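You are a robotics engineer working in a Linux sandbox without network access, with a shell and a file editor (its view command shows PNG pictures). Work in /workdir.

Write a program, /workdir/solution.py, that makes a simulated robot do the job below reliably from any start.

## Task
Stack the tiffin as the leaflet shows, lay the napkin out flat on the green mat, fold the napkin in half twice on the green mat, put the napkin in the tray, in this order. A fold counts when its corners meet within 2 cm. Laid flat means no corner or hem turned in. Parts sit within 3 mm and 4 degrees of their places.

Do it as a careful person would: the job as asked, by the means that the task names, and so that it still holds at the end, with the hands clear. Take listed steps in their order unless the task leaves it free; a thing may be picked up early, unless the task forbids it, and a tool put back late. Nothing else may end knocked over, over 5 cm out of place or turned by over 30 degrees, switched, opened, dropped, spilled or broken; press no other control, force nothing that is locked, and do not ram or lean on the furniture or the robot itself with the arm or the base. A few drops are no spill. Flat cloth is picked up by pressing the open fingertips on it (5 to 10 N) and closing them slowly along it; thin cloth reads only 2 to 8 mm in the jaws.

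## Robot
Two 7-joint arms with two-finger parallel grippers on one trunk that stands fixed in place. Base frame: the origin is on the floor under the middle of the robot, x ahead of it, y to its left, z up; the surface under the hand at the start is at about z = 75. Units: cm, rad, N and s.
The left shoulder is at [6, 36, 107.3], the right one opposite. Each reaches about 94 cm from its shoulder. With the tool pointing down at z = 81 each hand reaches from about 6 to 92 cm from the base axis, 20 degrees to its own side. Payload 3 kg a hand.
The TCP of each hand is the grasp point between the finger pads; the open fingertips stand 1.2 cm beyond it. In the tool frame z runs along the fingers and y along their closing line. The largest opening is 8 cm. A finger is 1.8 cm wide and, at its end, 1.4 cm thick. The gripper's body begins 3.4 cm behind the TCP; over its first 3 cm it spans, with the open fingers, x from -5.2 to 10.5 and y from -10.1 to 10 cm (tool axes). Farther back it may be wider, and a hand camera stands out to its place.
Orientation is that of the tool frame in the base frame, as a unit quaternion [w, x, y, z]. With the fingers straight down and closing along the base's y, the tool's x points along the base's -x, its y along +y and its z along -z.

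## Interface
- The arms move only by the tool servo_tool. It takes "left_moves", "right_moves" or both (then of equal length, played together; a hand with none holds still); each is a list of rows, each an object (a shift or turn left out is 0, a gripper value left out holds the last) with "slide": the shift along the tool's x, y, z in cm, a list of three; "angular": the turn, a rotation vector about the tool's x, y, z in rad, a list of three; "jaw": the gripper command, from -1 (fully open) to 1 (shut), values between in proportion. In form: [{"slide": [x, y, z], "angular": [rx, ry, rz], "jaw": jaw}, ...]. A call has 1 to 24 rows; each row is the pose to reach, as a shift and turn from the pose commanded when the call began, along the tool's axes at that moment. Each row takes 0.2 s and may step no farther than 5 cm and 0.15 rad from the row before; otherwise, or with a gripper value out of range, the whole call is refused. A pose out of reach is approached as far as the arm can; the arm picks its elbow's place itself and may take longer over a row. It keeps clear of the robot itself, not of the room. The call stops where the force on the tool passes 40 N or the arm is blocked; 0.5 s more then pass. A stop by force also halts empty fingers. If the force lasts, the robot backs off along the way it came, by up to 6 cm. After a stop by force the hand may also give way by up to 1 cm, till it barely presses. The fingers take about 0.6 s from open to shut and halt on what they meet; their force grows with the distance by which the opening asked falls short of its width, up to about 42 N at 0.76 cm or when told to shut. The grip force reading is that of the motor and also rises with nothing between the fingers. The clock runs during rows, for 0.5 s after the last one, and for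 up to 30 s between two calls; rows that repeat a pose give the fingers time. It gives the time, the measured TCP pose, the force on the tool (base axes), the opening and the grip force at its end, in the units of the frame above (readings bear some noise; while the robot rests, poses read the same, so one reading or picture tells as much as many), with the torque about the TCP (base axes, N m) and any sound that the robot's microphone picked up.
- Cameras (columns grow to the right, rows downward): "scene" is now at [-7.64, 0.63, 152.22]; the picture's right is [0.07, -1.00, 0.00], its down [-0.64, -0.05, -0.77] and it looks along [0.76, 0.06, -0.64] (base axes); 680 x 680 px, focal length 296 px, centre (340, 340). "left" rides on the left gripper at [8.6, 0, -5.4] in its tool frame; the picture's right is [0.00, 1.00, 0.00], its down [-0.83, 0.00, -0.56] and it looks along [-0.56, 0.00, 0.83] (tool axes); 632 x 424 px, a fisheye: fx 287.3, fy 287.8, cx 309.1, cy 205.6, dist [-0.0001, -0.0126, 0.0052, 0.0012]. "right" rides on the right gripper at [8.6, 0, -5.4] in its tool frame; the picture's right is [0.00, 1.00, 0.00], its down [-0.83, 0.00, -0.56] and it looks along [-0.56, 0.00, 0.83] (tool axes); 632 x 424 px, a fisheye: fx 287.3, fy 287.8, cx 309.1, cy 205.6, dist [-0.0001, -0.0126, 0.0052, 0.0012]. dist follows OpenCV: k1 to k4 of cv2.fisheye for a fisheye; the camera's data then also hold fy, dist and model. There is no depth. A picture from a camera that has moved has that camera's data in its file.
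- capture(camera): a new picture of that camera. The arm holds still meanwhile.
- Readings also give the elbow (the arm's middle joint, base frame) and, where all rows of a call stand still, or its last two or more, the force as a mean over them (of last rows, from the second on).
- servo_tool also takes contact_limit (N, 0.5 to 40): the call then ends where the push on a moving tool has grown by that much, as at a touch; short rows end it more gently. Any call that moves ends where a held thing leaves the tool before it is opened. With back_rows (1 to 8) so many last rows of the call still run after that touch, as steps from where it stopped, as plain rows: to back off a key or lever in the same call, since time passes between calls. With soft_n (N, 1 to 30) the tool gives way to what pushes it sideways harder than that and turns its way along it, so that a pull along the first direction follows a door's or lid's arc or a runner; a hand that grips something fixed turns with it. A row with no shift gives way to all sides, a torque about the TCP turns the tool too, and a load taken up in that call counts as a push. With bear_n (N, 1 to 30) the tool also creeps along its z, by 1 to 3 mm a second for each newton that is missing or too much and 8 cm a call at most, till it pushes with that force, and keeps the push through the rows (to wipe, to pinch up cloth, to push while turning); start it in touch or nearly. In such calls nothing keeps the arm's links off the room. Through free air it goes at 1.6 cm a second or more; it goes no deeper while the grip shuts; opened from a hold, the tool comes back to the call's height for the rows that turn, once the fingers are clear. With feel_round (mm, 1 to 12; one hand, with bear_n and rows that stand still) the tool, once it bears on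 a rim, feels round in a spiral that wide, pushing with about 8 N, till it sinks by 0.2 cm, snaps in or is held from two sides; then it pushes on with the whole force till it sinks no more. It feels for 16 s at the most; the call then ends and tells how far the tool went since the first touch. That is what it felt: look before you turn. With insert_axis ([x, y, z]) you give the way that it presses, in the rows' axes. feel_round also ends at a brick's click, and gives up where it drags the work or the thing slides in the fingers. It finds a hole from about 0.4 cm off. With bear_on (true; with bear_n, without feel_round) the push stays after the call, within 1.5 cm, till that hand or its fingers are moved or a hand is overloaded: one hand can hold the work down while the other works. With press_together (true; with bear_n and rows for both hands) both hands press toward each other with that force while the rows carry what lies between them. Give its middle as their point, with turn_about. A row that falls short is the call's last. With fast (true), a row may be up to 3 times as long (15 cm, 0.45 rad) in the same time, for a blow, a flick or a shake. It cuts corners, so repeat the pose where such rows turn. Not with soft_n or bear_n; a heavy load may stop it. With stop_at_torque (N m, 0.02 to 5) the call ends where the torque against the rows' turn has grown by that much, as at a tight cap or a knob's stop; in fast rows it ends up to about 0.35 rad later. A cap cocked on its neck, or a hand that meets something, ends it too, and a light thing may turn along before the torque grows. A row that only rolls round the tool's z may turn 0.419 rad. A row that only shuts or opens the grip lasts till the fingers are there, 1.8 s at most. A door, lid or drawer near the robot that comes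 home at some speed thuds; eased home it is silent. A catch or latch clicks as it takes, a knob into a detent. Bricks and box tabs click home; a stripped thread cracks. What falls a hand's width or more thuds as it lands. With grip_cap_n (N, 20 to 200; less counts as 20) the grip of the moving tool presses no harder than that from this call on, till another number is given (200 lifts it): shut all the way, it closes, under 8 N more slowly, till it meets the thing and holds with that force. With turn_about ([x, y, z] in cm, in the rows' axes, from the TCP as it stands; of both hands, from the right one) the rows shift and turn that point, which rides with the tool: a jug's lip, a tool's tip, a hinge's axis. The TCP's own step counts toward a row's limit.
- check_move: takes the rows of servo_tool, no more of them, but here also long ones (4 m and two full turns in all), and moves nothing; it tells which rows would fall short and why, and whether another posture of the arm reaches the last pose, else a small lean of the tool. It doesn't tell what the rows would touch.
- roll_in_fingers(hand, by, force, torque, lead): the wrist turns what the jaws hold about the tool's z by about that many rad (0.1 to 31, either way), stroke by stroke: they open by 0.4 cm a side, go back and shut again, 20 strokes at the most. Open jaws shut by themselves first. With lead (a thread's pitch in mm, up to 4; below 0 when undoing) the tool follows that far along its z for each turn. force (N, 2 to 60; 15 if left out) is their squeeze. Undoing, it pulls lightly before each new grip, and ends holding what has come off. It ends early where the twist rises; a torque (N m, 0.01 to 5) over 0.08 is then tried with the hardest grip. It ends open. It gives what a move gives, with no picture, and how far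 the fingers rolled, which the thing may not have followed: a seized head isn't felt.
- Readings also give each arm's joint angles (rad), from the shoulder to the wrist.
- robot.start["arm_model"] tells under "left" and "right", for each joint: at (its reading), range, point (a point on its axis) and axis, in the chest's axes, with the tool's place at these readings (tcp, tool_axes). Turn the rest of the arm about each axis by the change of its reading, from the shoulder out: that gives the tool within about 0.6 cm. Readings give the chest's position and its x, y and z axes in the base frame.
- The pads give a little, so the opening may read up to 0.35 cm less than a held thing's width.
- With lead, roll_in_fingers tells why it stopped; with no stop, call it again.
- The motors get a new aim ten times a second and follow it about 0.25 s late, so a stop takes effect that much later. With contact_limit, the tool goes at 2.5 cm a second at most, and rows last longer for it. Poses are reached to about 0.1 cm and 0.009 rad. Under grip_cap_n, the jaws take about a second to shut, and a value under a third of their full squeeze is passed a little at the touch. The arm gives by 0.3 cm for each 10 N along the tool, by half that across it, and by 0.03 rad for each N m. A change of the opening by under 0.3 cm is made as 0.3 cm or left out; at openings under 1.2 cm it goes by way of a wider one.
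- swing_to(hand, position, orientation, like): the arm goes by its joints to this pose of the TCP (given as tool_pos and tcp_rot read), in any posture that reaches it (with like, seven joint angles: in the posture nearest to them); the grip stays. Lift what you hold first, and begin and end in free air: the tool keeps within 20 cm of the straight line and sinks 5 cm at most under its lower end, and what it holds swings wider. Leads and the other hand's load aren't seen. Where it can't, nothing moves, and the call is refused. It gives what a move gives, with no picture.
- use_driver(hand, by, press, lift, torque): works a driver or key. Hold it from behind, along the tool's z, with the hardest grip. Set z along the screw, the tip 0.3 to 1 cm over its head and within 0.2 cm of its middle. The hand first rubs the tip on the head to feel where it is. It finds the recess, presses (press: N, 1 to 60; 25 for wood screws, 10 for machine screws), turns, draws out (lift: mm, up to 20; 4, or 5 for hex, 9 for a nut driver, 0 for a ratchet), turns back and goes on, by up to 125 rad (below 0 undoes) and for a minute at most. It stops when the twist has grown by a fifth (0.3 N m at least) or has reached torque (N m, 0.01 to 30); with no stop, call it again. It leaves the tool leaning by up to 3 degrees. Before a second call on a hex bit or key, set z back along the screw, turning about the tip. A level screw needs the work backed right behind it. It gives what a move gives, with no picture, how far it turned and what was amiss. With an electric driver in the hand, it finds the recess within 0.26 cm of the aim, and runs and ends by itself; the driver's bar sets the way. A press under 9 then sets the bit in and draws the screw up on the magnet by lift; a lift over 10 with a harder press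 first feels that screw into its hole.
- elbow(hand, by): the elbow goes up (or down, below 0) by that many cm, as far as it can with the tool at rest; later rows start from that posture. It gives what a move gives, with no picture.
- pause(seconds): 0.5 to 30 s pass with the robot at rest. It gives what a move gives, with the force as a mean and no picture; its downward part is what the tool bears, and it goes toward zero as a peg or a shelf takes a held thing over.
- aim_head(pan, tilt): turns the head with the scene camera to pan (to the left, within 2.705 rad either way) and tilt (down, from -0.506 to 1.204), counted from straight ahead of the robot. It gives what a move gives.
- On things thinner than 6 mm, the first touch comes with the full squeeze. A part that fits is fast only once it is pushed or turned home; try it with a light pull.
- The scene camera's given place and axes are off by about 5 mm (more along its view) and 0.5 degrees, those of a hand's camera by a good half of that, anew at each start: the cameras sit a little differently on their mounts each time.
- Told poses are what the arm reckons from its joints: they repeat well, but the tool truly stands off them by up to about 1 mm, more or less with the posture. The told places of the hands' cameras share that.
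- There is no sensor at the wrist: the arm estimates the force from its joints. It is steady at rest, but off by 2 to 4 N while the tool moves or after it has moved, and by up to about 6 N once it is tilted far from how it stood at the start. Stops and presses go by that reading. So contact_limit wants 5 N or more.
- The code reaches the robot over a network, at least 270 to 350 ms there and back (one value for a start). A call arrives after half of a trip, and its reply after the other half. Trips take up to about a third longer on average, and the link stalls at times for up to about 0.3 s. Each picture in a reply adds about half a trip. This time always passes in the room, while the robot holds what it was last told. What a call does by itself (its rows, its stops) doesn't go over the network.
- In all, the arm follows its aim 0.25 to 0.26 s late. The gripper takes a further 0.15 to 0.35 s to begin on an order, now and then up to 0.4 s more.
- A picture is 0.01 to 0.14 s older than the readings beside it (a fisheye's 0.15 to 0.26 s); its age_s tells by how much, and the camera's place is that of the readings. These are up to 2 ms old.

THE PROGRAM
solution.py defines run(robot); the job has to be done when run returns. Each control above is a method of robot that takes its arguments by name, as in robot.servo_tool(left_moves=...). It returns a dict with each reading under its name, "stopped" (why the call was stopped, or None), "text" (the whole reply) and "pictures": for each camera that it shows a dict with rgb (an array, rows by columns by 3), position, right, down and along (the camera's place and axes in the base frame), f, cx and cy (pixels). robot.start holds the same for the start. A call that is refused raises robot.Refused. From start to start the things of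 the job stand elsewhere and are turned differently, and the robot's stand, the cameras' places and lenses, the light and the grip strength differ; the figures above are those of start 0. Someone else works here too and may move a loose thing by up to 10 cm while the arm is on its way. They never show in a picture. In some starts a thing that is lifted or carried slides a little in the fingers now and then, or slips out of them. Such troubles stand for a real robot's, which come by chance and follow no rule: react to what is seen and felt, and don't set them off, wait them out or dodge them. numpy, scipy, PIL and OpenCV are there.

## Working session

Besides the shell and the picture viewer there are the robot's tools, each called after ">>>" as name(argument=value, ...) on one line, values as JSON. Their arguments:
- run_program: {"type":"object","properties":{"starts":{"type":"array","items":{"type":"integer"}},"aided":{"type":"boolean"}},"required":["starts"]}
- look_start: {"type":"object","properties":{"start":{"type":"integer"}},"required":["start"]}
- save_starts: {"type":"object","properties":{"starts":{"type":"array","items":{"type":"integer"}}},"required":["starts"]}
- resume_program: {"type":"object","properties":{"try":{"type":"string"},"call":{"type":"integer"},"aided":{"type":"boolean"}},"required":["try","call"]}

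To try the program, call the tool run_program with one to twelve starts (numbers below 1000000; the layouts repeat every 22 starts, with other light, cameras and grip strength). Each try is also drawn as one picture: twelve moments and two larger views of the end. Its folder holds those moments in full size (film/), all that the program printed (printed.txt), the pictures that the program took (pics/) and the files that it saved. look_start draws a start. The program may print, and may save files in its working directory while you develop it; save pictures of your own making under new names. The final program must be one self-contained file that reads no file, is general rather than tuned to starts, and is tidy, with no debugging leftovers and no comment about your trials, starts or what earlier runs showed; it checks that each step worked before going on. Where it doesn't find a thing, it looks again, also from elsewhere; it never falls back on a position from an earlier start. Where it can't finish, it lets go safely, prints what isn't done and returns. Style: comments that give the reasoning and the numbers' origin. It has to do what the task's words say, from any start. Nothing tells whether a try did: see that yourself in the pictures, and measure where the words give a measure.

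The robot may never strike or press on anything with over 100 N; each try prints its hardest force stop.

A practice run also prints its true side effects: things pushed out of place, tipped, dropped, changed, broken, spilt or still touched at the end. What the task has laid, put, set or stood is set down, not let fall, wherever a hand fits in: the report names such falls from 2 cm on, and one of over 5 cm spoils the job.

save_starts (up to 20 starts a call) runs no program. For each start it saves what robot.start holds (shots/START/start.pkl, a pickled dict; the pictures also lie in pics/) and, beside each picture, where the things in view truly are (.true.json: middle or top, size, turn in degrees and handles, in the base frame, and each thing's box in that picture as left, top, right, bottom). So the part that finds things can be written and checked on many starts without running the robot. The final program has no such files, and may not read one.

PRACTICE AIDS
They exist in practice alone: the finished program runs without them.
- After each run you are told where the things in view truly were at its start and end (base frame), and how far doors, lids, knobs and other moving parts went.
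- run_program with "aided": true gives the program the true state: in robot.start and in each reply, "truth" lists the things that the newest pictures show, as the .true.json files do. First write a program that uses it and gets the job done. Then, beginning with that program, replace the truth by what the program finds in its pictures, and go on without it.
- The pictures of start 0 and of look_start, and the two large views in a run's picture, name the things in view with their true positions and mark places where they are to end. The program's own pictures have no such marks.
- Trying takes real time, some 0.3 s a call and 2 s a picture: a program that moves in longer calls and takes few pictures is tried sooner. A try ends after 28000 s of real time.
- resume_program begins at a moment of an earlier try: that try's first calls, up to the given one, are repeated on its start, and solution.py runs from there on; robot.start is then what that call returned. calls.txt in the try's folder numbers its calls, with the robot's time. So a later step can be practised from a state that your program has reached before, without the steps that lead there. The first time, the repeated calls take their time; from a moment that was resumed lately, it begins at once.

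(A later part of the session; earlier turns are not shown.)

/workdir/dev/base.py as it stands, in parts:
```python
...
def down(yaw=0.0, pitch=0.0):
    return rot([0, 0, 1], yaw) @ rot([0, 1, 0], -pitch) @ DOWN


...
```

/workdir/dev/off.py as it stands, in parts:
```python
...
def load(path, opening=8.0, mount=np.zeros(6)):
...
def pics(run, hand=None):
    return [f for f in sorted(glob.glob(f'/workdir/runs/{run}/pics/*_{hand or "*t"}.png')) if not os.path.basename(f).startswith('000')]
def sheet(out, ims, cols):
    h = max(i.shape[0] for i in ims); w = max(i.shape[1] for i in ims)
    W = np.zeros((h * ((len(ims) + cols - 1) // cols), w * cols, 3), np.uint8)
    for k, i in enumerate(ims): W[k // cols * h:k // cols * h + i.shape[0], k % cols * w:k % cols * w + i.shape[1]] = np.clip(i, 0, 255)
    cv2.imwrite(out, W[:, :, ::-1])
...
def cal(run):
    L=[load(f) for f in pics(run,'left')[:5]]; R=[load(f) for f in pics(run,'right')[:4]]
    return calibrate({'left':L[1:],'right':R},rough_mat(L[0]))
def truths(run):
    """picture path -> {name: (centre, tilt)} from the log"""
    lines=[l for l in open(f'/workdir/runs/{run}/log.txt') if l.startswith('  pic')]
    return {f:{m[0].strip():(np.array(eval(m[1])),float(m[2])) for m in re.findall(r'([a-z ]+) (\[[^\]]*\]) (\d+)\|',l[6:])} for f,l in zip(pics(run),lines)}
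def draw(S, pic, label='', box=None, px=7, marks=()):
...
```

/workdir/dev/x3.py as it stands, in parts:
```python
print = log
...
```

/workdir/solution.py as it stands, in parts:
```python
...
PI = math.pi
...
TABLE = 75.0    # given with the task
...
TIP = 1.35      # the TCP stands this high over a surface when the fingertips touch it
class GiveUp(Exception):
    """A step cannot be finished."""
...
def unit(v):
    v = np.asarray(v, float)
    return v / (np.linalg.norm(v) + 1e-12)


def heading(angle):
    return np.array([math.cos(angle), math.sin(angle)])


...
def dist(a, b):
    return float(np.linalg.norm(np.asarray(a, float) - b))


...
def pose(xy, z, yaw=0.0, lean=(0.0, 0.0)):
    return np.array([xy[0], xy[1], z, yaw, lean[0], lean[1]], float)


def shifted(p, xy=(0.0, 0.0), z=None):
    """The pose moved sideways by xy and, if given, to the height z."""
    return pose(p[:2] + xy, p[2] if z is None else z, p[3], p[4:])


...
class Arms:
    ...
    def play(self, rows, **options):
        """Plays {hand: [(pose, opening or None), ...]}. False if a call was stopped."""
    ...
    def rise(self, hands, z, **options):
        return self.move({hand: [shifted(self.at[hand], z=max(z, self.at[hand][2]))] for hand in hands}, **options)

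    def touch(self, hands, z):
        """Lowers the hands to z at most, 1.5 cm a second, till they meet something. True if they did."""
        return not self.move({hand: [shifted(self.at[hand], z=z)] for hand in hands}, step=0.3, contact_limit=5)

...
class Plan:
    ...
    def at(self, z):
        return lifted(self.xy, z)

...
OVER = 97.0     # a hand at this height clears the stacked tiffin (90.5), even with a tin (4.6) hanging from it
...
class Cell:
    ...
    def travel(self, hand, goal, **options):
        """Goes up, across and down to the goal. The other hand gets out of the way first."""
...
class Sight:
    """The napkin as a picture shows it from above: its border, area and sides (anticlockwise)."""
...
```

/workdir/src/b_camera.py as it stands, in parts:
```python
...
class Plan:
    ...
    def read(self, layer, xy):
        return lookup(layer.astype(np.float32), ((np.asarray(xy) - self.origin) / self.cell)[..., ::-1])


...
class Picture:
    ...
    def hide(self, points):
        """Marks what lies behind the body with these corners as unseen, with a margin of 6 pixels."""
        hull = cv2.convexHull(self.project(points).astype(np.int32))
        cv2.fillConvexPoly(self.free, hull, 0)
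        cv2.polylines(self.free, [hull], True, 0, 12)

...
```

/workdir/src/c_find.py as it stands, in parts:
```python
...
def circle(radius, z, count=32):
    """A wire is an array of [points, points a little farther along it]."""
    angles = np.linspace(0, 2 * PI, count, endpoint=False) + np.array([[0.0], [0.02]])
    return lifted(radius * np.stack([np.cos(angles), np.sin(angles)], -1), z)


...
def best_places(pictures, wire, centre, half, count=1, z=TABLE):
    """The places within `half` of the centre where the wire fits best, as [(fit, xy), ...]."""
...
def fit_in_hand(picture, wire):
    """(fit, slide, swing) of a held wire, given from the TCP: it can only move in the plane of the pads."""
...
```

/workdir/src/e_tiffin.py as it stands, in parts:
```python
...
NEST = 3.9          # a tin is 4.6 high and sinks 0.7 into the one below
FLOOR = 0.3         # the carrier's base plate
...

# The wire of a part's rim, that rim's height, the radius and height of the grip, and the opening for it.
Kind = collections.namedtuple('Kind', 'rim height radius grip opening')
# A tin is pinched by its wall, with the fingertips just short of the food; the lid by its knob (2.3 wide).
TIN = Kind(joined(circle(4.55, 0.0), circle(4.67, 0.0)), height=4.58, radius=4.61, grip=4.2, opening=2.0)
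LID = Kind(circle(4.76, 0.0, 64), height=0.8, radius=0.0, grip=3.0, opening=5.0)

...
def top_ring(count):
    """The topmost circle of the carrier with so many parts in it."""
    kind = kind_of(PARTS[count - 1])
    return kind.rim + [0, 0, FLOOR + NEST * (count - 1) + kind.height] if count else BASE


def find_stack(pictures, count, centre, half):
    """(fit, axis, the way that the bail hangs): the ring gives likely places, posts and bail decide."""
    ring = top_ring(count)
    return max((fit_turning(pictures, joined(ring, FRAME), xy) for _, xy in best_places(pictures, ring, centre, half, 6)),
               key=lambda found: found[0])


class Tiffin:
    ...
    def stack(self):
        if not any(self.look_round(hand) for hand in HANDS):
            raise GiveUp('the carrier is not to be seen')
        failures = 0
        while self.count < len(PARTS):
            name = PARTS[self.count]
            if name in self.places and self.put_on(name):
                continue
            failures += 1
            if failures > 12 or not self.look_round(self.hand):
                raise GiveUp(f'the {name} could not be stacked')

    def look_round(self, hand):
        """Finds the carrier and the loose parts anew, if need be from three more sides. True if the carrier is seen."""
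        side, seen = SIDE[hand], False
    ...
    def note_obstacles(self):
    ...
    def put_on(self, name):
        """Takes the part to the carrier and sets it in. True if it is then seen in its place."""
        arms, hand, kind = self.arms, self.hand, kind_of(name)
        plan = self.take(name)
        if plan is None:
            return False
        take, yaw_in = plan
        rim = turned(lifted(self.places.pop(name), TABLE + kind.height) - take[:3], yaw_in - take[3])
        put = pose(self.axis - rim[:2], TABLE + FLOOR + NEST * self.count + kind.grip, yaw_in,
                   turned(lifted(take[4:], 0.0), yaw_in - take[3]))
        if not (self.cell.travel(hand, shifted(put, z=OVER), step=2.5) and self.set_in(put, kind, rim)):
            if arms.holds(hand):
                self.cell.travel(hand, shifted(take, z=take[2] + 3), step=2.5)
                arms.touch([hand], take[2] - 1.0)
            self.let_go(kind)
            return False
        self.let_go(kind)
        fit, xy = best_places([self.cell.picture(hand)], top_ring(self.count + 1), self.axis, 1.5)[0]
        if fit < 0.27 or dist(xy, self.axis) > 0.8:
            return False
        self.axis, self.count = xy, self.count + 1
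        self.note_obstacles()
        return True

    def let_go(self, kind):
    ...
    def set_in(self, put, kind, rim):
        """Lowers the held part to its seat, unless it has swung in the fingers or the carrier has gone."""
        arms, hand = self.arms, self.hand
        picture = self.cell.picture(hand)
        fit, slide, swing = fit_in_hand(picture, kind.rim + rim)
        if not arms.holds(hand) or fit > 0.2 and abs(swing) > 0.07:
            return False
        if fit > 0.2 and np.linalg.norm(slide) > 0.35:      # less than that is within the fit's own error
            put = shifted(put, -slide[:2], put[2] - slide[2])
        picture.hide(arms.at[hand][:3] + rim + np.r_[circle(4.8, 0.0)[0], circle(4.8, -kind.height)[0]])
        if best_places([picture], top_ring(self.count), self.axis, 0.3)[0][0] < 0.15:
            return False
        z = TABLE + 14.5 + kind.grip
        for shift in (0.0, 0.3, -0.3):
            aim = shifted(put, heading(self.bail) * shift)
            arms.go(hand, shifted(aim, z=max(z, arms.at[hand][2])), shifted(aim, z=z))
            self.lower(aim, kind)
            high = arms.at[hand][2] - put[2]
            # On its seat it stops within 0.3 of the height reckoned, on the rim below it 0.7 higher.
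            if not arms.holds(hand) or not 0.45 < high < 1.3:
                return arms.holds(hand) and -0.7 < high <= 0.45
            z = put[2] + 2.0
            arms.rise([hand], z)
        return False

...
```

View /workdir/runs/045_start2/film.png

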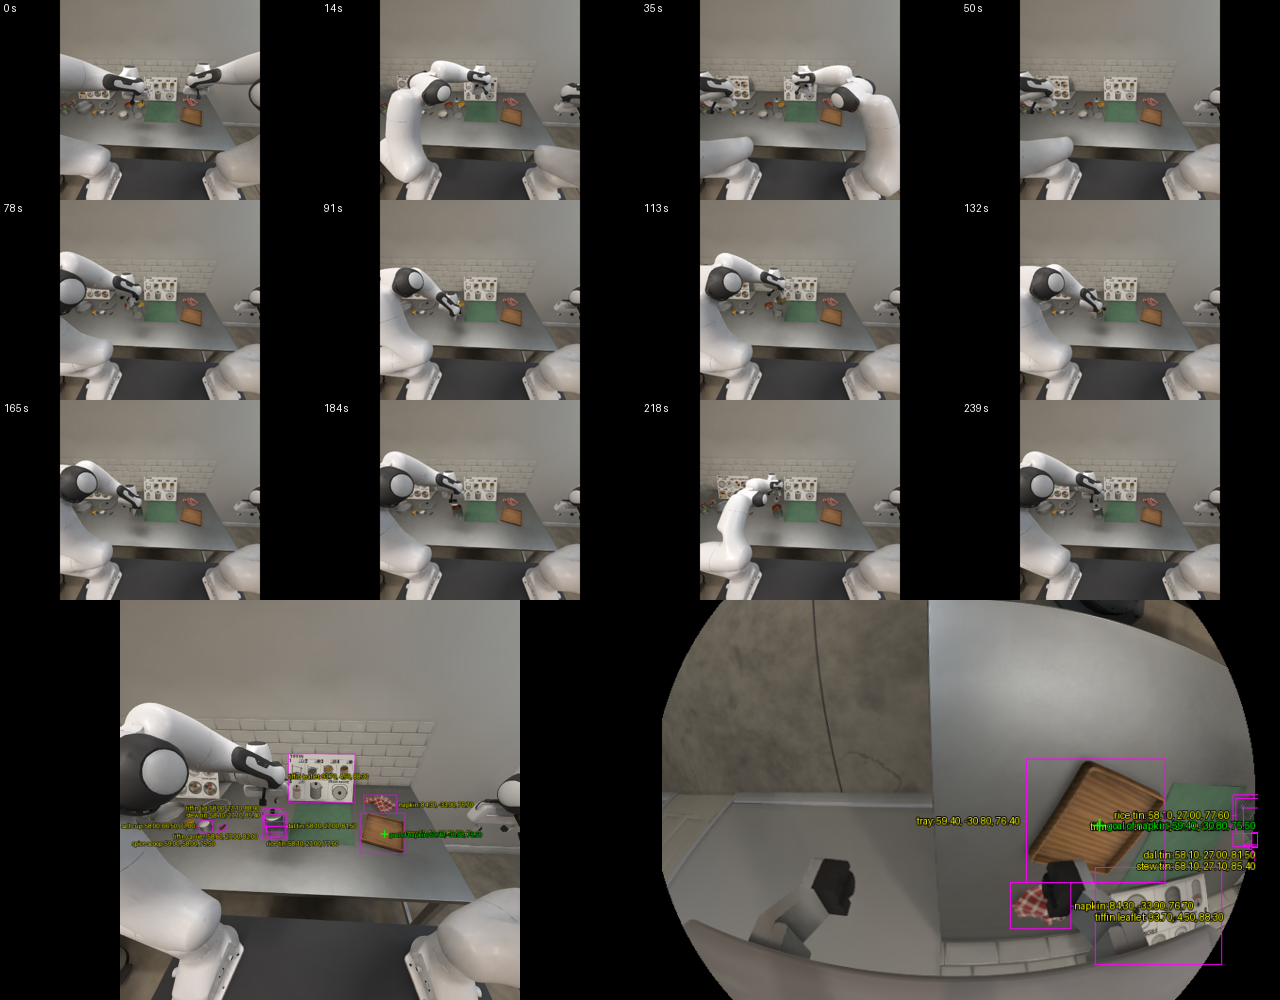

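```bash
cd /workdir; python3 - <<'E'
import json
d=json.load(open('shots/1/pics/000_scene.true.json'))
for t in d['things']:
    if 'tif' in t['name'] or 'tin' in t['name']: print({k:v for k,v in t.items() if k not in('box',)})
print([k for k in d])
E
cat runs/045_start2/log.txt | cut -c1-200 | sed -n 8,40p; ls runs/045_start2/ runs/045_start2/film
```

```text
{'name': 'rice tin', 'centre': [45.2, 27.4, 77.3], 'size': [9.6, 9.6, 4.6], 'yaw': -92.0, 'tilt': 0, 'foot_top_z': [75.0, 79.6]}
{'name': 'dal tin', 'centre': [71.8, 16.8, 77.3], 'size': [9.6, 9.6, 4.6], 'yaw': -92.0, 'tilt': 0, 'foot_top_z': [75.0, 79.6]}
{'name': 'stew tin', 'centre': [69.9, 31.5, 77.3], 'size': [9.6, 9.6, 4.6], 'yaw': -76.0, 'tilt': 0, 'foot_top_z': [75.0, 79.6]}
{'name': 'tiffin lid', 'centre': [84.2, 28.3, 76.7], 'size': [9.6, 9.6, 3.5], 'yaw': -78.0, 'tilt': 0, 'foot_top_z': [75.0, 78.5]}
{'name': 'tiffin carrier', 'centre': [58.7, 17.0, 82.0], 'size': [11.3, 11.7, 14.0], 'yaw': -90.0, 'tilt': 0, 'foot_top_z': [75.0, 89.0]}
{'name': 'tiffin leaflet', 'centre': [93.7, -5.5, 88.3], 'size': [42.0, 19.3, 26.5], 'yaw': -90.0, 'tilt': 0, 'foot_top_z': [75.0, 101.5]}
['time_s', 'things']
  pic 40.0 rice tin [56.4, 43.0, 77.3] 0| dal tin [72.5, 27.0, 77.3] 0| stew tin [70.7, 41.3, 77.3] 0| tiffin li [84.5, 35.0, 76.7] 0| tiffin ca [58.7, 27.0, 82.0] 0|
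  pic 44.1 rice tin [56.4, 43.0, 77.3] 0| dal tin [72.5, 27.0, 77.3] 0| stew tin [70.7, 41.3, 77.3] 0| tiffin li [84.5, 35.0, 76.7] 0| tiffin ca [58.7, 27.0, 82.0] 0|
mat [66.53  2.59 -0.   32.33 34.78] [-0.07  0.15 -0.1 ]
  pic 53.4 rice tin [56.4, 43.0, 77.3] 0| dal tin [72.5, 27.0, 77.3] 0| stew tin [70.7, 41.3, 77.3] 0| tiffin li [84.5, 35.0, 76.7] 0| tiffin ca [58.7, 27.0, 82.0] 0|
  pic 57.3 rice tin [56.4, 43.0, 77.3] 0| dal tin [72.5, 27.0, 77.3] 0| stew tin [70.7, 41.3, 77.3] 0| tiffin li [84.5, 35.0, 76.7] 0| tiffin ca [58.7, 27.0, 82.0] 0|
  pic 61.2 rice tin [56.4, 43.0, 77.3] 0| dal tin [72.5, 27.0, 77.3] 0| stew tin [70.7, 41.3, 77.3] 0| tiffin li [84.5, 35.0, 76.7] 0| tiffin ca [58.7, 27.0, 82.0] 0|
  pic 68.7 rice tin [56.4, 43.0, 77.3] 0| dal tin [72.5, 27.0, 77.3] 0| stew tin [70.7, 41.3, 77.3] 0| tiffin li [84.5, 35.0, 76.7] 0| tiffin ca [58.7, 27.0, 82.0] 0|
  pic 77.7 rice tin [58.0, 27.1, 95.2] 0| dal tin [72.5, 27.0, 77.3] 0| stew tin [70.7, 41.3, 77.3] 0| tiffin li [84.5, 35.0, 76.7] 0| tiffin ca [58.7, 27.0, 82.0] 0|
  pic 97.9 rice tin [58.1, 27.1, 77.6] 0| dal tin [72.5, 27.0, 77.3] 0| stew tin [70.7, 41.3, 77.3] 0| tiffin li [84.5, 35.0, 76.7] 0| tiffin ca [58.7, 27.1, 82.0] 0|
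  pic 102.9 rice tin [58.1, 27.1, 77.6] 0| dal tin [72.5, 27.0, 77.3] 0| stew tin [70.7, 41.3, 77.3] 0| tiffin li [84.5, 35.0, 76.7] 0| tiffin ca [58.7, 27.1, 82.0] 0|
  pic 118.2 rice tin [58.1, 27.1, 77.6] 0| dal tin [58.1, 27.0, 94.9] 1| stew tin [70.7, 41.3, 77.3] 0| tiffin li [84.5, 35.0, 76.7] 0| tiffin ca [58.7, 27.1, 82.0] 0|
  pic 135.5 rice tin [58.1, 27.1, 77.6] 0| dal tin [58.1, 27.0, 81.5] 0| stew tin [70.7, 41.3, 77.3] 0| tiffin li [84.5, 35.0, 76.7] 0| tiffin ca [58.6, 27.1, 82.0] 0|
  pic 143.8 rice tin [58.1, 27.1, 77.6] 0| dal tin [58.1, 27.0, 81.5] 0| stew tin [70.7, 41.3, 77.3] 0| tiffin li [84.5, 35.0, 76.7] 0| tiffin ca [58.6, 27.1, 82.0] 0|
  pic 153.1 rice tin [58.1, 27.1, 77.6] 0| dal tin [58.1, 27.0, 81.5] 0| stew tin [58.1, 27.0, 95.1] 0| tiffin li [84.5, 35.0, 76.7] 0| tiffin ca [58.6, 27.1, 82.0] 0|
  pic 168.7 rice tin [58.1, 27.0, 77.6] 0| dal tin [58.1, 27.0, 81.5] 0| stew tin [58.1, 27.0, 85.4] 0| tiffin li [84.5, 35.0, 76.7] 0| tiffin ca [58.6, 27.0, 82.0] 0|
  pic 173.5 rice tin [58.1, 27.0, 77.6] 0| dal tin [58.1, 27.0, 81.5] 0| stew tin [58.1, 27.0, 85.4] 0| tiffin li [84.5, 35.0, 76.7] 0| tiffin ca [58.6, 27.0, 82.0] 0|
  pic 184.1 rice tin [58.1, 27.0, 77.6] 0| dal tin [58.1, 27.0, 81.5] 0| stew tin [58.1, 27.0, 85.4] 0| tiffin li [57.9, 27.1, 95.6] 1| tiffin ca [58.6, 27.0, 82.0] 0|
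  pic 202.7 rice tin [58.1, 27.0, 77.6] 0| dal tin [58.1, 27.0, 81.5] 0| stew tin [58.1, 27.0, 85.4] 0| tiffin li [84.5, 35.1, 76.7] 0| tiffin ca [58.6, 27.0, 82.0] 0|
  pic 206.6 rice tin [58.1, 27.0, 77.6] 0| dal tin [58.1, 27.0, 81.5] 0| stew tin [58.1, 27.0, 85.4] 0| tiffin li [84.5, 35.1, 76.7] 0| tiffin ca [58.6, 27.0, 82.0] 0|
  pic 210.5 rice tin [58.1, 27.0, 77.6] 0| dal tin [58.1, 27.0, 81.5] 0| stew tin [58.1, 27.0, 85.4] 0| tiffin li [84.5, 35.1, 76.7] 0| tiffin ca [58.6, 27.0, 82.0] 0|
  pic 218.1 rice tin [58.1, 27.0, 77.6] 0| dal tin [58.1, 27.0, 81.5] 0| stew tin [58.1, 27.0, 85.4] 0| tiffin li [84.5, 35.1, 76.7] 0| tiffin ca [58.6, 27.0, 82.0] 0|
  pic 228.6 rice tin [58.1, 27.0, 77.6] 0| dal tin [58.1, 27.0, 81.5] 0| stew tin [58.1, 27.0, 85.4] 0| tiffin li [58.3, 27.3, 95.6] 3| tiffin ca [58.6, 27.0, 82.0] 0|
  pic 238.1 rice tin [58.1, 27.0, 77.6] 0| dal tin [58.1, 27.0, 81.5] 0| stew tin [58.1, 27.1, 85.4] 0| tiffin li [58.0, 27.1, 88.9] 3| tiffin ca [58.6, 27.0, 82.0] 0|
runs/045_start2/:
calls.txt
film
film.png
log.txt
pics
printed.txt
solution.py

runs/045_start2/film:
00_0s.png
01_14s.png
02_35s.png
03_50s.png
04_78s.png
05_91s.png
06_113s.png
07_132s.png
08_165s.png
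09_184s.png
10_218s.png
11_239s.png
```

```bash
cd /workdir; cat > dev/t10.py <<'E'
exec(open('/workdir/dev/off.py').read())
ims=[]
for run in ('045_start2','045_start19','045_start1'):
    mat,M,q=cal(run); T=truths(run)
    for f,t in T.items():
        if 'tiffin li' in t and t['tiffin li'][0][2]>90:
            P=load(f,2.3,M['left']); 
            c=t['tiffin li'][0]; rim=np.r_[c[:2],c[2]-1.75+0.8]-P.hand_pose[:3]
            rim0=np.array([0,0,0.8-3.0])
            fit,slide,swing=fit_in_hand(P,LID.rim+rim0)
            ax=t['stew tin'][0][:2]
            f0=best_places([P],top_ring(3),ax,0.3)[0][0]
            P.hide(P.hand_pose[:3]+rim0+np.r_[circle(4.8,0.)[0],circle(4.8,-0.8)[0]])
            print(run,f[-12:],P.hand_pose,rim,t['tiffin li'][1],'fit %.2f'%fit,slide,'swing %.3f'%swing,'ring %.2f %.2f'%(f0,best_places([P],top_ring(3),ax,0.3)[0][0]))
            ims.append(P.rgb*(0.6+0.4*P.free[...,None]))
sheet('v/a.png',ims,2)
E
rm -f v/a.png; python3 dev/t10.py; sed -n 70,100p runs/045_start2/calls.txt | cut -c1-100
```

```text
045_start2 094_left.png [57.9  27.17 96.97 -0.01  0.01  0.  ] [ 0.   -0.07 -2.32] 1.0 fit 0.37 [ 0.   0.  -0.1] swing -0.075 ring 0.26 0.30
045_start2 113_left.png [58.06 27.29 97.    0.07  0.    0.  ] [ 0.24  0.01 -2.35] 3.0 fit 0.39 [ 0.4   0.03 -0.1 ] swing 0.050 ring 0.27 0.33
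045_start19 126_left.png [58.19 46.99 97.04 -0.01  0.01  0.01] [-0.09  0.01 -2.29] 0.0 fit 0.41 [ 0.  0. -0.] swing -0.025 ring 0.24 0.29
045_start1 092_left.png [58.44 17.05 97.16  0.    0.   -0.01] [-0.24 -0.05 -2.31] 0.0 fit 0.37 [-0.   0.   0.1] swing 0.025 ring 0.25 0.30
70 179.1 s servo_tool
71 184.1 s servo_tool
72 184.4 s capture
73 189.9 s servo_tool
74 193.2 s servo_tool
75 194.9 s servo_tool
76 197.7 s servo_tool
77 202.7 s servo_tool
78 203.0 s capture
79 206.6 s servo_tool
80 206.9 s capture
81 210.5 s servo_tool
82 210.8 s capture
83 218.1 s servo_tool
84 218.5 s capture
85 221.5 s servo_tool
86 223.6 s servo_tool
87 228.6 s servo_tool
88 228.9 s capture
89 230.9 s servo_tool
90 234.7 s servo_tool
91 236.2 s servo_tool
92 238.1 s servo_tool
93 238.4 s capture
```

View /workdir/v/a.png

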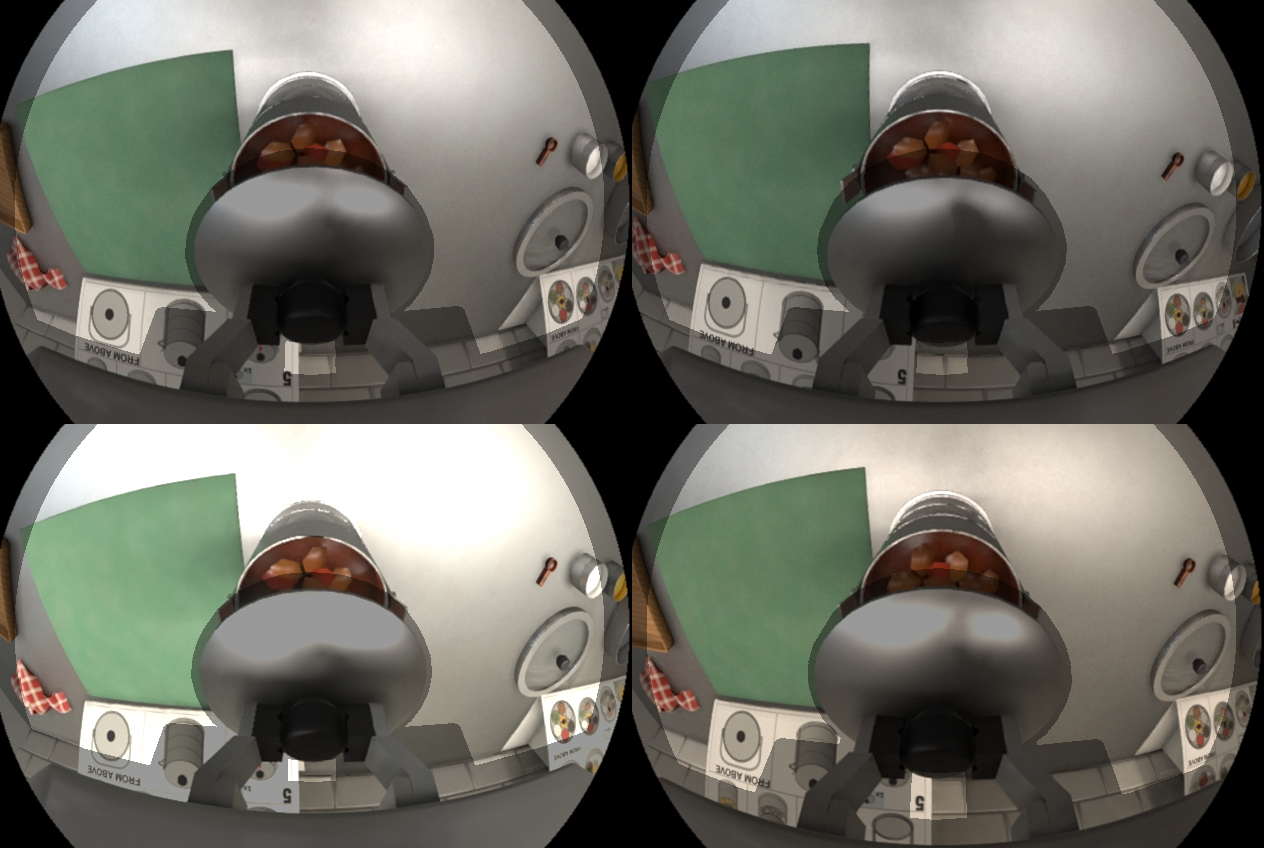

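```bash
cd /workdir; cat > dev/t11.py <<'E'
exec(open('/workdir/dev/off.py').read())
for run in ('045_start2','045_start19','045_start1','044_start12','044_start25','044_start28','044_start31','044_start36','044_start47'):
    try:
        mat,M,q=cal(run); T=truths(run)
    except Exception as e: print(run,e); continue
    print(run,mat[:2],M['left'][:3])
    fs=list(T)
    Ps=[load(f,8,M['left']) for f in pics(run,'left')[5:8]]
    fit,ax,b=find_stack(Ps,0,(58,mat[1]+24.5),(3,3)); print('   axis',ax,'carrier',T[fs[0]].get('tiffin ca'))
    for f,t in T.items():
        for k,n in enumerate(('rice tin','dal tin','stew tin')):
            if n in t and t[n][0][2]>90:
                P=load(f,0.2,M['left'])
                print('   ',n,'tcp',P.hand_pose[:4],'tin-tcp',t[n][0][:2]-P.hand_pose[:2],t[n][0][:2], 'ring seen',best_places([P],top_ring(k),ax,0.5)[0][1])
    print('    end',{n:v[0][:2] for n,v in t.items()})
E
python3 dev/t11.py 2>&1 | sed 's/array//g' | cut -c1-190
```

```text
045_start2 [66.53  2.59] [-0.07  0.15 -0.1 ]
   axis [57.99 27.15] carrier (([58.7, 27. , 82. ]), 0.0)
    rice tin tcp [53.37 27.21 97.13 -1.57] tin-tcp [ 4.63 -0.11] [58.  27.1] ring seen [58.04 27.1 ]
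    dal tin tcp [53.44 27.09 97.06  1.57] tin-tcp [ 4.66 -0.09] [58.1 27. ] ring seen [57.99 27.1 ]
    stew tin tcp [53.36 27.07 97.05 -1.57] tin-tcp [ 4.74 -0.07] [58.1 27. ] ring seen [58.04 27.1 ]
    end {'rice tin': ([58.1, 27. ]), 'dal tin': ([58.1, 27. ]), 'stew tin': ([58.1, 27.1]), 'tiffin li': ([58. , 27.1]), 'tiffin ca': ([58.6, 27. ])}
045_start19 [66.55 22.49] [-0.07  0.25 -0.57]
   axis [58.07 47.03] carrier None
    rice tin tcp [53.45 46.97 97.06 -1.58] tin-tcp [4.65 0.03] [58.1 47. ] ring seen [58.02 47.03]
    dal tin tcp [53.52 47.03 97.17 -1.58] tin-tcp [ 4.68 -0.03] [58.2 47. ] ring seen [58.07 46.98]
    stew tin tcp [53.7  47.04 97.1  -1.58] tin-tcp [ 4.7  -0.14] [58.4 46.9] ring seen [58.17 47.08]
    end {'rice tin': ([58.2, 47. ]), 'dal tin': ([58.2, 47. ]), 'stew tin': ([58.2, 47. ]), 'tiffin li': ([58.1, 47. ]), 'tiffin ca': ([58.8, 47. ])}
045_start1 [66.66 -7.51] [0.15 0.12 0.61]
   axis [58.18 16.99] carrier (([58.7, 17. , 82. ]), 0.0)
    rice tin tcp [53.53 16.94 97.04 -1.57] tin-tcp [ 4.57 -0.04] [58.1 16.9] ring seen [58.18 16.94]
    dal tin tcp [53.7  16.94 97.07 -1.58] tin-tcp [ 4.6  -0.04] [58.3 16.9] ring seen [58.23 16.89]
    stew tin tcp [53.75 16.96 97.08 -1.58] tin-tcp [ 4.55 -0.06] [58.3 16.9] ring seen [58.33 16.84]
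    end {'rice tin': ([58.2, 17. ]), 'dal tin': ([58.3, 17. ]), 'stew tin': ([58.3, 17. ]), 'tiffin li': ([58.2, 17. ]), 'tiffin ca': ([58.7, 17. ])}
044_start12 [66.45 12.51] [-0.05  0.16 -0.27]
   axis [57.91 37.04] carrier (([58.7, 37. , 82. ]), 0.0)
    rice tin tcp [53.17 37.06 97.07 -1.58] tin-tcp [ 4.63 -0.06] [57.8 37. ] ring seen [57.96 36.89]
    dal tin tcp [53.14 37.26 97.04 -1.6 ] tin-tcp [ 4.66 -0.16] [57.8 37.1] ring seen [57.86 37.09]
    stew tin tcp [53.04 37.55 97.   -1.65] tin-tcp [ 4.56 -0.35] [57.6 37.2] ring seen [57.76 37.29]
    end {'rice tin': ([57.7, 37.3]), 'dal tin': ([57.7, 37.3]), 'stew tin': ([57.8, 37.4]), 'tiffin li': ([57.8, 37.4]), 'tiffin ca': ([58.3, 37.2])}
044_start25 [66.47  2.59] [-0.17 -0.12 -0.27]
   axis [57.92 27.07] carrier (([58.7, 27. , 82. ]), 0.0)
    rice tin tcp [53.21 27.07 97.09 -1.57] tin-tcp [ 4.69 -0.07] [57.9 27. ] ring seen [58.02 27.12]
    dal tin tcp [53.18 27.29 97.1  -1.58] tin-tcp [ 4.62 -0.09] [57.8 27.2] ring seen [57.87 27.12]
    stew tin tcp [53.04 27.28 97.06 -1.57] tin-tcp [4.66 0.02] [57.7 27.3] ring seen [57.72 27.22]
    end {'rice tin': ([57.8, 27.3]), 'dal tin': ([57.7, 27.3]), 'stew tin': ([57.7, 27.3]), 'tiffin li': ([57.6, 27.3]), 'tiffin ca': ([58.4, 27.2])}
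044_start28 [66.48 12.48] [-0.01 -0.14 -0.03]
   axis [58.05 36.93] carrier (([58.7, 37. , 82. ]), 0.0)
    rice tin tcp [53.36 36.93 97.02 -1.57] tin-tcp [ 4.64 -0.03] [58.  36.9] ring seen [58.   37.03]
    dal tin tcp [53.26 36.99 97.01 -1.56] tin-tcp [4.64 0.01] [57.9 37. ] ring seen [57.35 37.68]
    stew tin tcp [53.14 37.01 97.03 -1.55] tin-tcp [4.66 0.09] [57.8 37.1] ring seen [57.95 37.03]
    end {'rice tin': ([58. , 37.1]), 'dal tin': ([57.9, 37.2]), 'stew tin': ([57.9, 37.1]), 'tiffin li': ([57.8, 37.1]), 'tiffin ca': ([58.7, 37.1])}
044_start31 [66.59 12.48] [0.04 0.12 0.41]
   axis [58.14 36.99] carrier (([58.7, 37. , 82. ]), 0.0)
    rice tin tcp [53.45 37.05 97.17 -1.56] tin-tcp [4.65 0.05] [58.1 37.1] ring seen [58.04 36.89]
    dal tin tcp [53.46 37.04 97.15 -1.58] tin-tcp [ 4.64 -0.04] [58.1 37. ] ring seen [58.14 36.84]
    stew tin tcp [53.33 37.16 97.06 -1.59] tin-tcp [ 4.67 -0.06] [58.  37.1] ring seen [57.99 36.99]
    end {'rice tin': ([58., 37.]), 'dal tin': ([57.9, 37. ]), 'stew tin': ([57.8, 36.9]), 'tiffin li': ([57.7, 36.9]), 'tiffin ca': ([58.6, 37. ])}
044_start36 [66.51  2.58] [0.04 0.18 0.2 ]
   axis [58.02 27.01] carrier (([58.7, 27. , 82. ]), 0.0)
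    rice tin tcp [53.27 27.01 97.12 -1.55] tin-tcp [4.63 0.09] [57.9 27.1] ring seen [58.02 27.06]
    dal tin tcp [53.2  27.03 97.05  1.58] tin-tcp [4.6  0.07] [57.8 27.1] ring seen [58.02 27.21]
    stew tin tcp [53.22 27.21 97.1  -1.58] tin-tcp [ 4.58 -0.01] [57.8 27.2] ring seen [57.92 27.31]
    end {'rice tin': ([57.9, 27.2]), 'dal tin': ([57.9, 27.2]), 'stew tin': ([57.8, 27.1]), 'tiffin li': ([57.8, 27.1]), 'tiffin ca': ([58.5, 27.2])}
044_start47 [66.47  2.49] [0.08 0.17 0.06]
   axis [57.97 26.99] carrier (([58.7, 27. , 82. ]), 0.0)
    rice tin tcp [53.29 26.88 96.98 -1.55] tin-tcp [4.71 0.02] [58.  26.9] ring seen [57.97 26.89]
    dal tin tcp [53.2  26.66 97.08 -1.54] tin-tcp [4.7  0.24] [57.9 26.9] ring seen [57.87 26.89]
    stew tin tcp [53.14 26.82 97.03 -1.55] tin-tcp [4.66 0.08] [57.8 26.9] ring seen [57.77 26.84]
    end {'rice tin': ([57.9, 26.8]), 'dal tin': ([57.8, 26.8]), 'stew tin': ([57.7, 26.8]), 'tiffin li': ([57.6, 26.8]), 'tiffin ca': ([58.5, 26.8])}
```

```bash
cd /workdir; python3 - <<'E'
import re
s=open('src/e_tiffin.py').read()
s=s.replace('''# The wire of a part's rim, that rim's height, the radius and height of the grip, and the opening for it.
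Kind = collections.namedtuple('Kind', 'rim height radius grip opening')''','''# The wire of a part's rim, that rim's height, the radius and height of the grip, the opening for it,
# and the least swing in the fingers that a picture shows for sure (the fingers hide half of the lid).
Kind = collections.namedtuple('Kind', 'rim height radius grip opening swing')''')
s=s.replace("radius=4.61, grip=4.2, opening=2.0)","radius=4.64, grip=4.2, opening=2.0, swing=0.07)")
s=s.replace("radius=0.0, grip=3.0, opening=5.0)","radius=0.0, grip=3.0, opening=5.0, swing=0.14)")
s=s.replace("abs(swing) > 0.07","abs(swing) > kind.swing")
s=s.replace('''        self.axis, self.count = xy, self.count + 1
        self.note_obstacles()
        return True
''','''        # Only a shift beyond a part's play in its seat (1.5 mm) means that the carrier has moved.
        self.axis = self.axis + unit(xy - self.axis) * max(dist(xy, self.axis) - 0.15, 0.0)
        self.count += 1
        self.note_obstacles()
        return True

    def press_home(self):
        """A light push on the knob seats a lid that has wedged askew. True if it is then down."""
        arms, hand = self.arms, self.hand
        knob = pose(self.axis, TABLE + FLOOR + 3 * NEST + 3.5 + TIP, arms.at[hand][3])
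        self.cell.travel(hand, shifted(knob, z=knob[2] + 1.8), opening=0)
        arms.touch([hand], knob[2] - 0.8)
        ring = [shifted(knob, heading(turn) * 0.15, arms.at[hand][2]) for turn in np.arange(8) * PI / 2]
        arms.play({hand: [(p, None) for p in ring + [arms.at[hand]] * 2]}, bear_n=8)
        high = arms.at[hand][2] - knob[2]
        arms.rise([hand], OVER)
        return abs(high) < 0.5
''')
s=s.replace('''                raise GiveUp(f'the {name} could not be stacked')
''','''                raise GiveUp(f'the {name} could not be stacked')
        if not (self.press_home() or self.press_home()):
            raise GiveUp('the lid does not go down')
''')
open('src/e_tiffin.py','w').write(s)
E
sed -n '/^def main/,$p' runs/008_start2/solution.py | head -60; cat runs/008_start2/log.txt | cut -c1-170 | head -40; ls runs/008_start2/pics | tr '\n' ' '
```

```text
   NAP  [[83.0, -24.0, 75.3], [88.5, -30.8, 75.1], [91.6, -40.3, 75.1], [76.8, -33.1, 75.1]] open 0.26 top 80.7 sides [ 8.7 10.  16.5 11. ]
pinched right t 11.1 pos [78.15, -38.3, 76.31] F [-0.8, 0.2, 5.9] w 0.2 gf 42.0 stop 
   NAP hang [[58.4, 2.4, 89.3], [61.5, 13.9, 86.2], [70.1, 14.7, 102.0], [65.1, 6.5, 113.4]] open 0.14 top 116.0 sides [12.3 18.  14.9 25.3]
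hang 29.799999999999997 1
   NAP trail [[56.5, 1.0, 75.3], [60.5, 9.6, 76.7], [55.3, -1.7, 76.2], [46.9, -11.4, 81.2]] open 0.29 top 83.1 sides [ 9.6 12.4 13.8 16.8]
pinched left t 35.9 pos [60.17, 9.17, 76.54] F [0.0, -0.7, 5.3] w 0.17 gf 37.4 stop 
   NAP tip [[56.6, 1.0, 75.3], [60.1, 9.2, 77.6], [55.3, -1.4, 75.8], [46.9, -11.4, 81.2]] open 0.3 top 83.1 sides [ 9.2 11.8 14.1 16.8]
stretched left t 40.2 pos [64.14, 14.46, 103.84] F [-0.3, -0.8, -1.3] w 0.17 gf 37.2 stop 
stretched right t 40.2 pos [64.12, -11.73, 103.72] F [0.7, 0.3, -1.3] w 0.2 gf 42.4 stop 
   NAP two [[61.0, 3.0, 81.7], [64.1, 14.4, 104.8], [72.3, -5.2, 89.7], [62.3, -15.7, 100.3]] open 0.35 top 104.8 sides [25.9 26.1 18.  26.4]
   NAP triangle [[53.2, 6.0, 75.3], [37.0, 19.6, 78.4], [53.8, 0.4, 75.3], [34.6, -12.5, 75.1]] open 0.5 top 78.4 sides [21.4 25.7 23.1 26.2]
corner 0 [53.2  6.  75.3] [0.99621546 0.08691813] 1.6578242687063416
pinched right t 62.3 pos [52.57, 6.05, 76.58] F [-1.7, 2.9, 4.5] w 0.0 gf 32.7 stop 
stretched left t 66.3 pos [55.96, 13.47, 107.82] F [0.5, 0.0, -1.7] w 0.17 gf 36.7 stop 
stretched right t 66.3 pos [56.03, -10.44, 107.88] F [-0.1, 1.3, -0.7] w 0.0 gf 32.3 stop 
   NAP open [[51.7, 12.3, 83.2], [56.0, 13.4, 108.9], [60.9, 22.6, 84.4], [56.8, 6.7, 75.3]] open 0.17 top 108.9 sides [26.1 26.6 18.8 10.9]
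   NAP flat [[68.6, 10.1, 75.3], [50.9, 13.3, 76.6], [72.8, 16.0, 77.6], [71.0, 10.0, 75.3]] open 0.55 top 80.4 sides [18.  22.1  6.7  2.4]
000_left.json 000_left.png 000_right.json 000_right.png 000_scene.json 000_scene.png 002_right.json 002_right.png 011_scene.json 011_scene.png 015_left.json 015_left.png 020_left.json 020_left.png 024_scene.json 024_scene.png 029_right.json 029_right.png 038_scene.json 038_scene.png 047_right.json 047_right.png 
```

```bash
cd /workdir; cat > dev/t12.py <<'E'
exec(open('/workdir/dev/off.py').read())
ims=[]
for f,box,marks in (('039_start0/pics/023_right',(84,-33,15),[(83,-24),(88.5,-30.8),(91.6,-40.3),(76.8,-33.1)]),('008_start2/pics/015_left',(53,0,22),[(56.5,1),(60.5,9.6),(55.3,-1.7),(46.9,-11.4)])):
    p=load(f'runs/{f}.png'); S=Sight(p,box[:2]); ims.append(draw(S,p,f[:11],box=box,px=620/2/box[2],marks=marks))
sheet('v/a.png',ims,2)
E
rm -f v/a.png; python3 dev/t12.py; sed -n '/dev only/,$p' runs/008_start2/solution.py | head -5; tail -45 runs/008_start2/solution.py
```

```text
    pinch(b, {h: (g, down(yaw))}, w=w)
    T = np.array([62, y0 + 6]); u = unit([-22, -20])
    b.move(right=[([*g, 86], down(yaw)), reachable(h, [66, -25 + dy, 116], down(yaw)), reachable(h, [*T, 116], down(0.7))])
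    b.call('pause', seconds=1)
    c = nap(b, 'scene', 'hang')
    k = int(np.argmin(c[:, 2])); L = 116 - c[k, 2]
    log('hang', L, k)
    b.move(step=2.5, right=[reachable(h, [*T, 75.5 + L], down(0.7)), ([*(T + u * (L - 5)), 83], down(0.7))])
    b.go('left', [T[0] - 4, T[1] + 4, 102], down(0, -0.2))
    c = nap(b, 'left', 'trail')
    d = unit(c[k, :2] - b.pos(h)[:2])
    yl = wrap(math.atan2(d[1], d[0]) - PI / 2, -PI / 2)
    pinch(b, {'left': (c[k, :2] - 0.5 * d, down(yl))}, z=75.2)
    nap(b, 'left', 'tip')
    D = L - 3.5
    yL, yR = y0 + 12, y0 + 12 - D
    R0 = down(0)
    b.move(step=3, left=[(b.pos('left') + [0, 0, 20], None), reachable('left', [64, yL, 104], R0)], right=[(b.pos(h) + [0, 0, 12], None), reachable(h, [64, yR, 104], R0)])
    say(b, 'stretched', 'left'); say(b, 'stretched', h)
    b.call('pause', seconds=1)
    nap(b, 'scene', 'two')
    b.move(step=2, left=[([42, yL + 2, 81], R0), ([37, yL + 5, 77.5], R0)], right=[([42, yR + 2, 81], R0), ([37, yR + 5, 77.5], R0)])
    b.grip(h, [3] * 3)
    b.move(right=[(b.pos(h) + [0, 0, 10], R0), ([50, y0 - 10, 105], down(0, -0.37))])
    c = nap(b, h, 'triangle')
    j = max([(k + 1) % 4, (k - 1) % 4], key=lambda j: c[j, 0] + 0.5 * c[j, 1])
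    e1 = unit(c[k, :2] - c[j, :2])
    e2 = np.array([-e1[1], e1[0]])
    if e2[0] > 0: e2 = -e2
    d = -(e1 + e2) / 2 ** 0.5
    yr = wrap(math.atan2(d[1], d[0]) - PI / 2, 0)
    log('corner', j, c[j], d, yr)
    pinch(b, {h: (c[j, :2] - 0.5 * d, down(yr))}, z=75.2)
    R9 = down(PI / 2)
    two = lambda x, z: dict(left=reachable('left', [x, y0 + 11, z], R9), right=reachable(h, [x, y0 - 13, z], R9))
    path = lambda *pts: {k: [two(*p)[k] for p in pts] for k in HANDS}
    b.move(step=3, left=[(b.pos('left') + [0, 0, 12], None), two(56, 108)['left']], right=[(b.pos(h) + [0, 0, 12], None), two(56, 108)[h]])
    say(b, 'stretched', 'left'); say(b, 'stretched', h)
    b.call('pause', seconds=1)
    nap(b, 'scene', 'open')
    b.move(step=2, **path((82, 106), (56, 80), (52.5, 76.8)))
    b.grip(HANDS, [3] * 4)
    b.move(left=[([51, y0 + 11, 96], R9), ([40, y0 + 36, 104], R0)], right=[([51, y0 - 13, 96], R9), reachable(h, [64, y0, 108], down(0, -0.37))])
    b.grip(h, [8] * 2)
    nap(b, h, 'flat')
```

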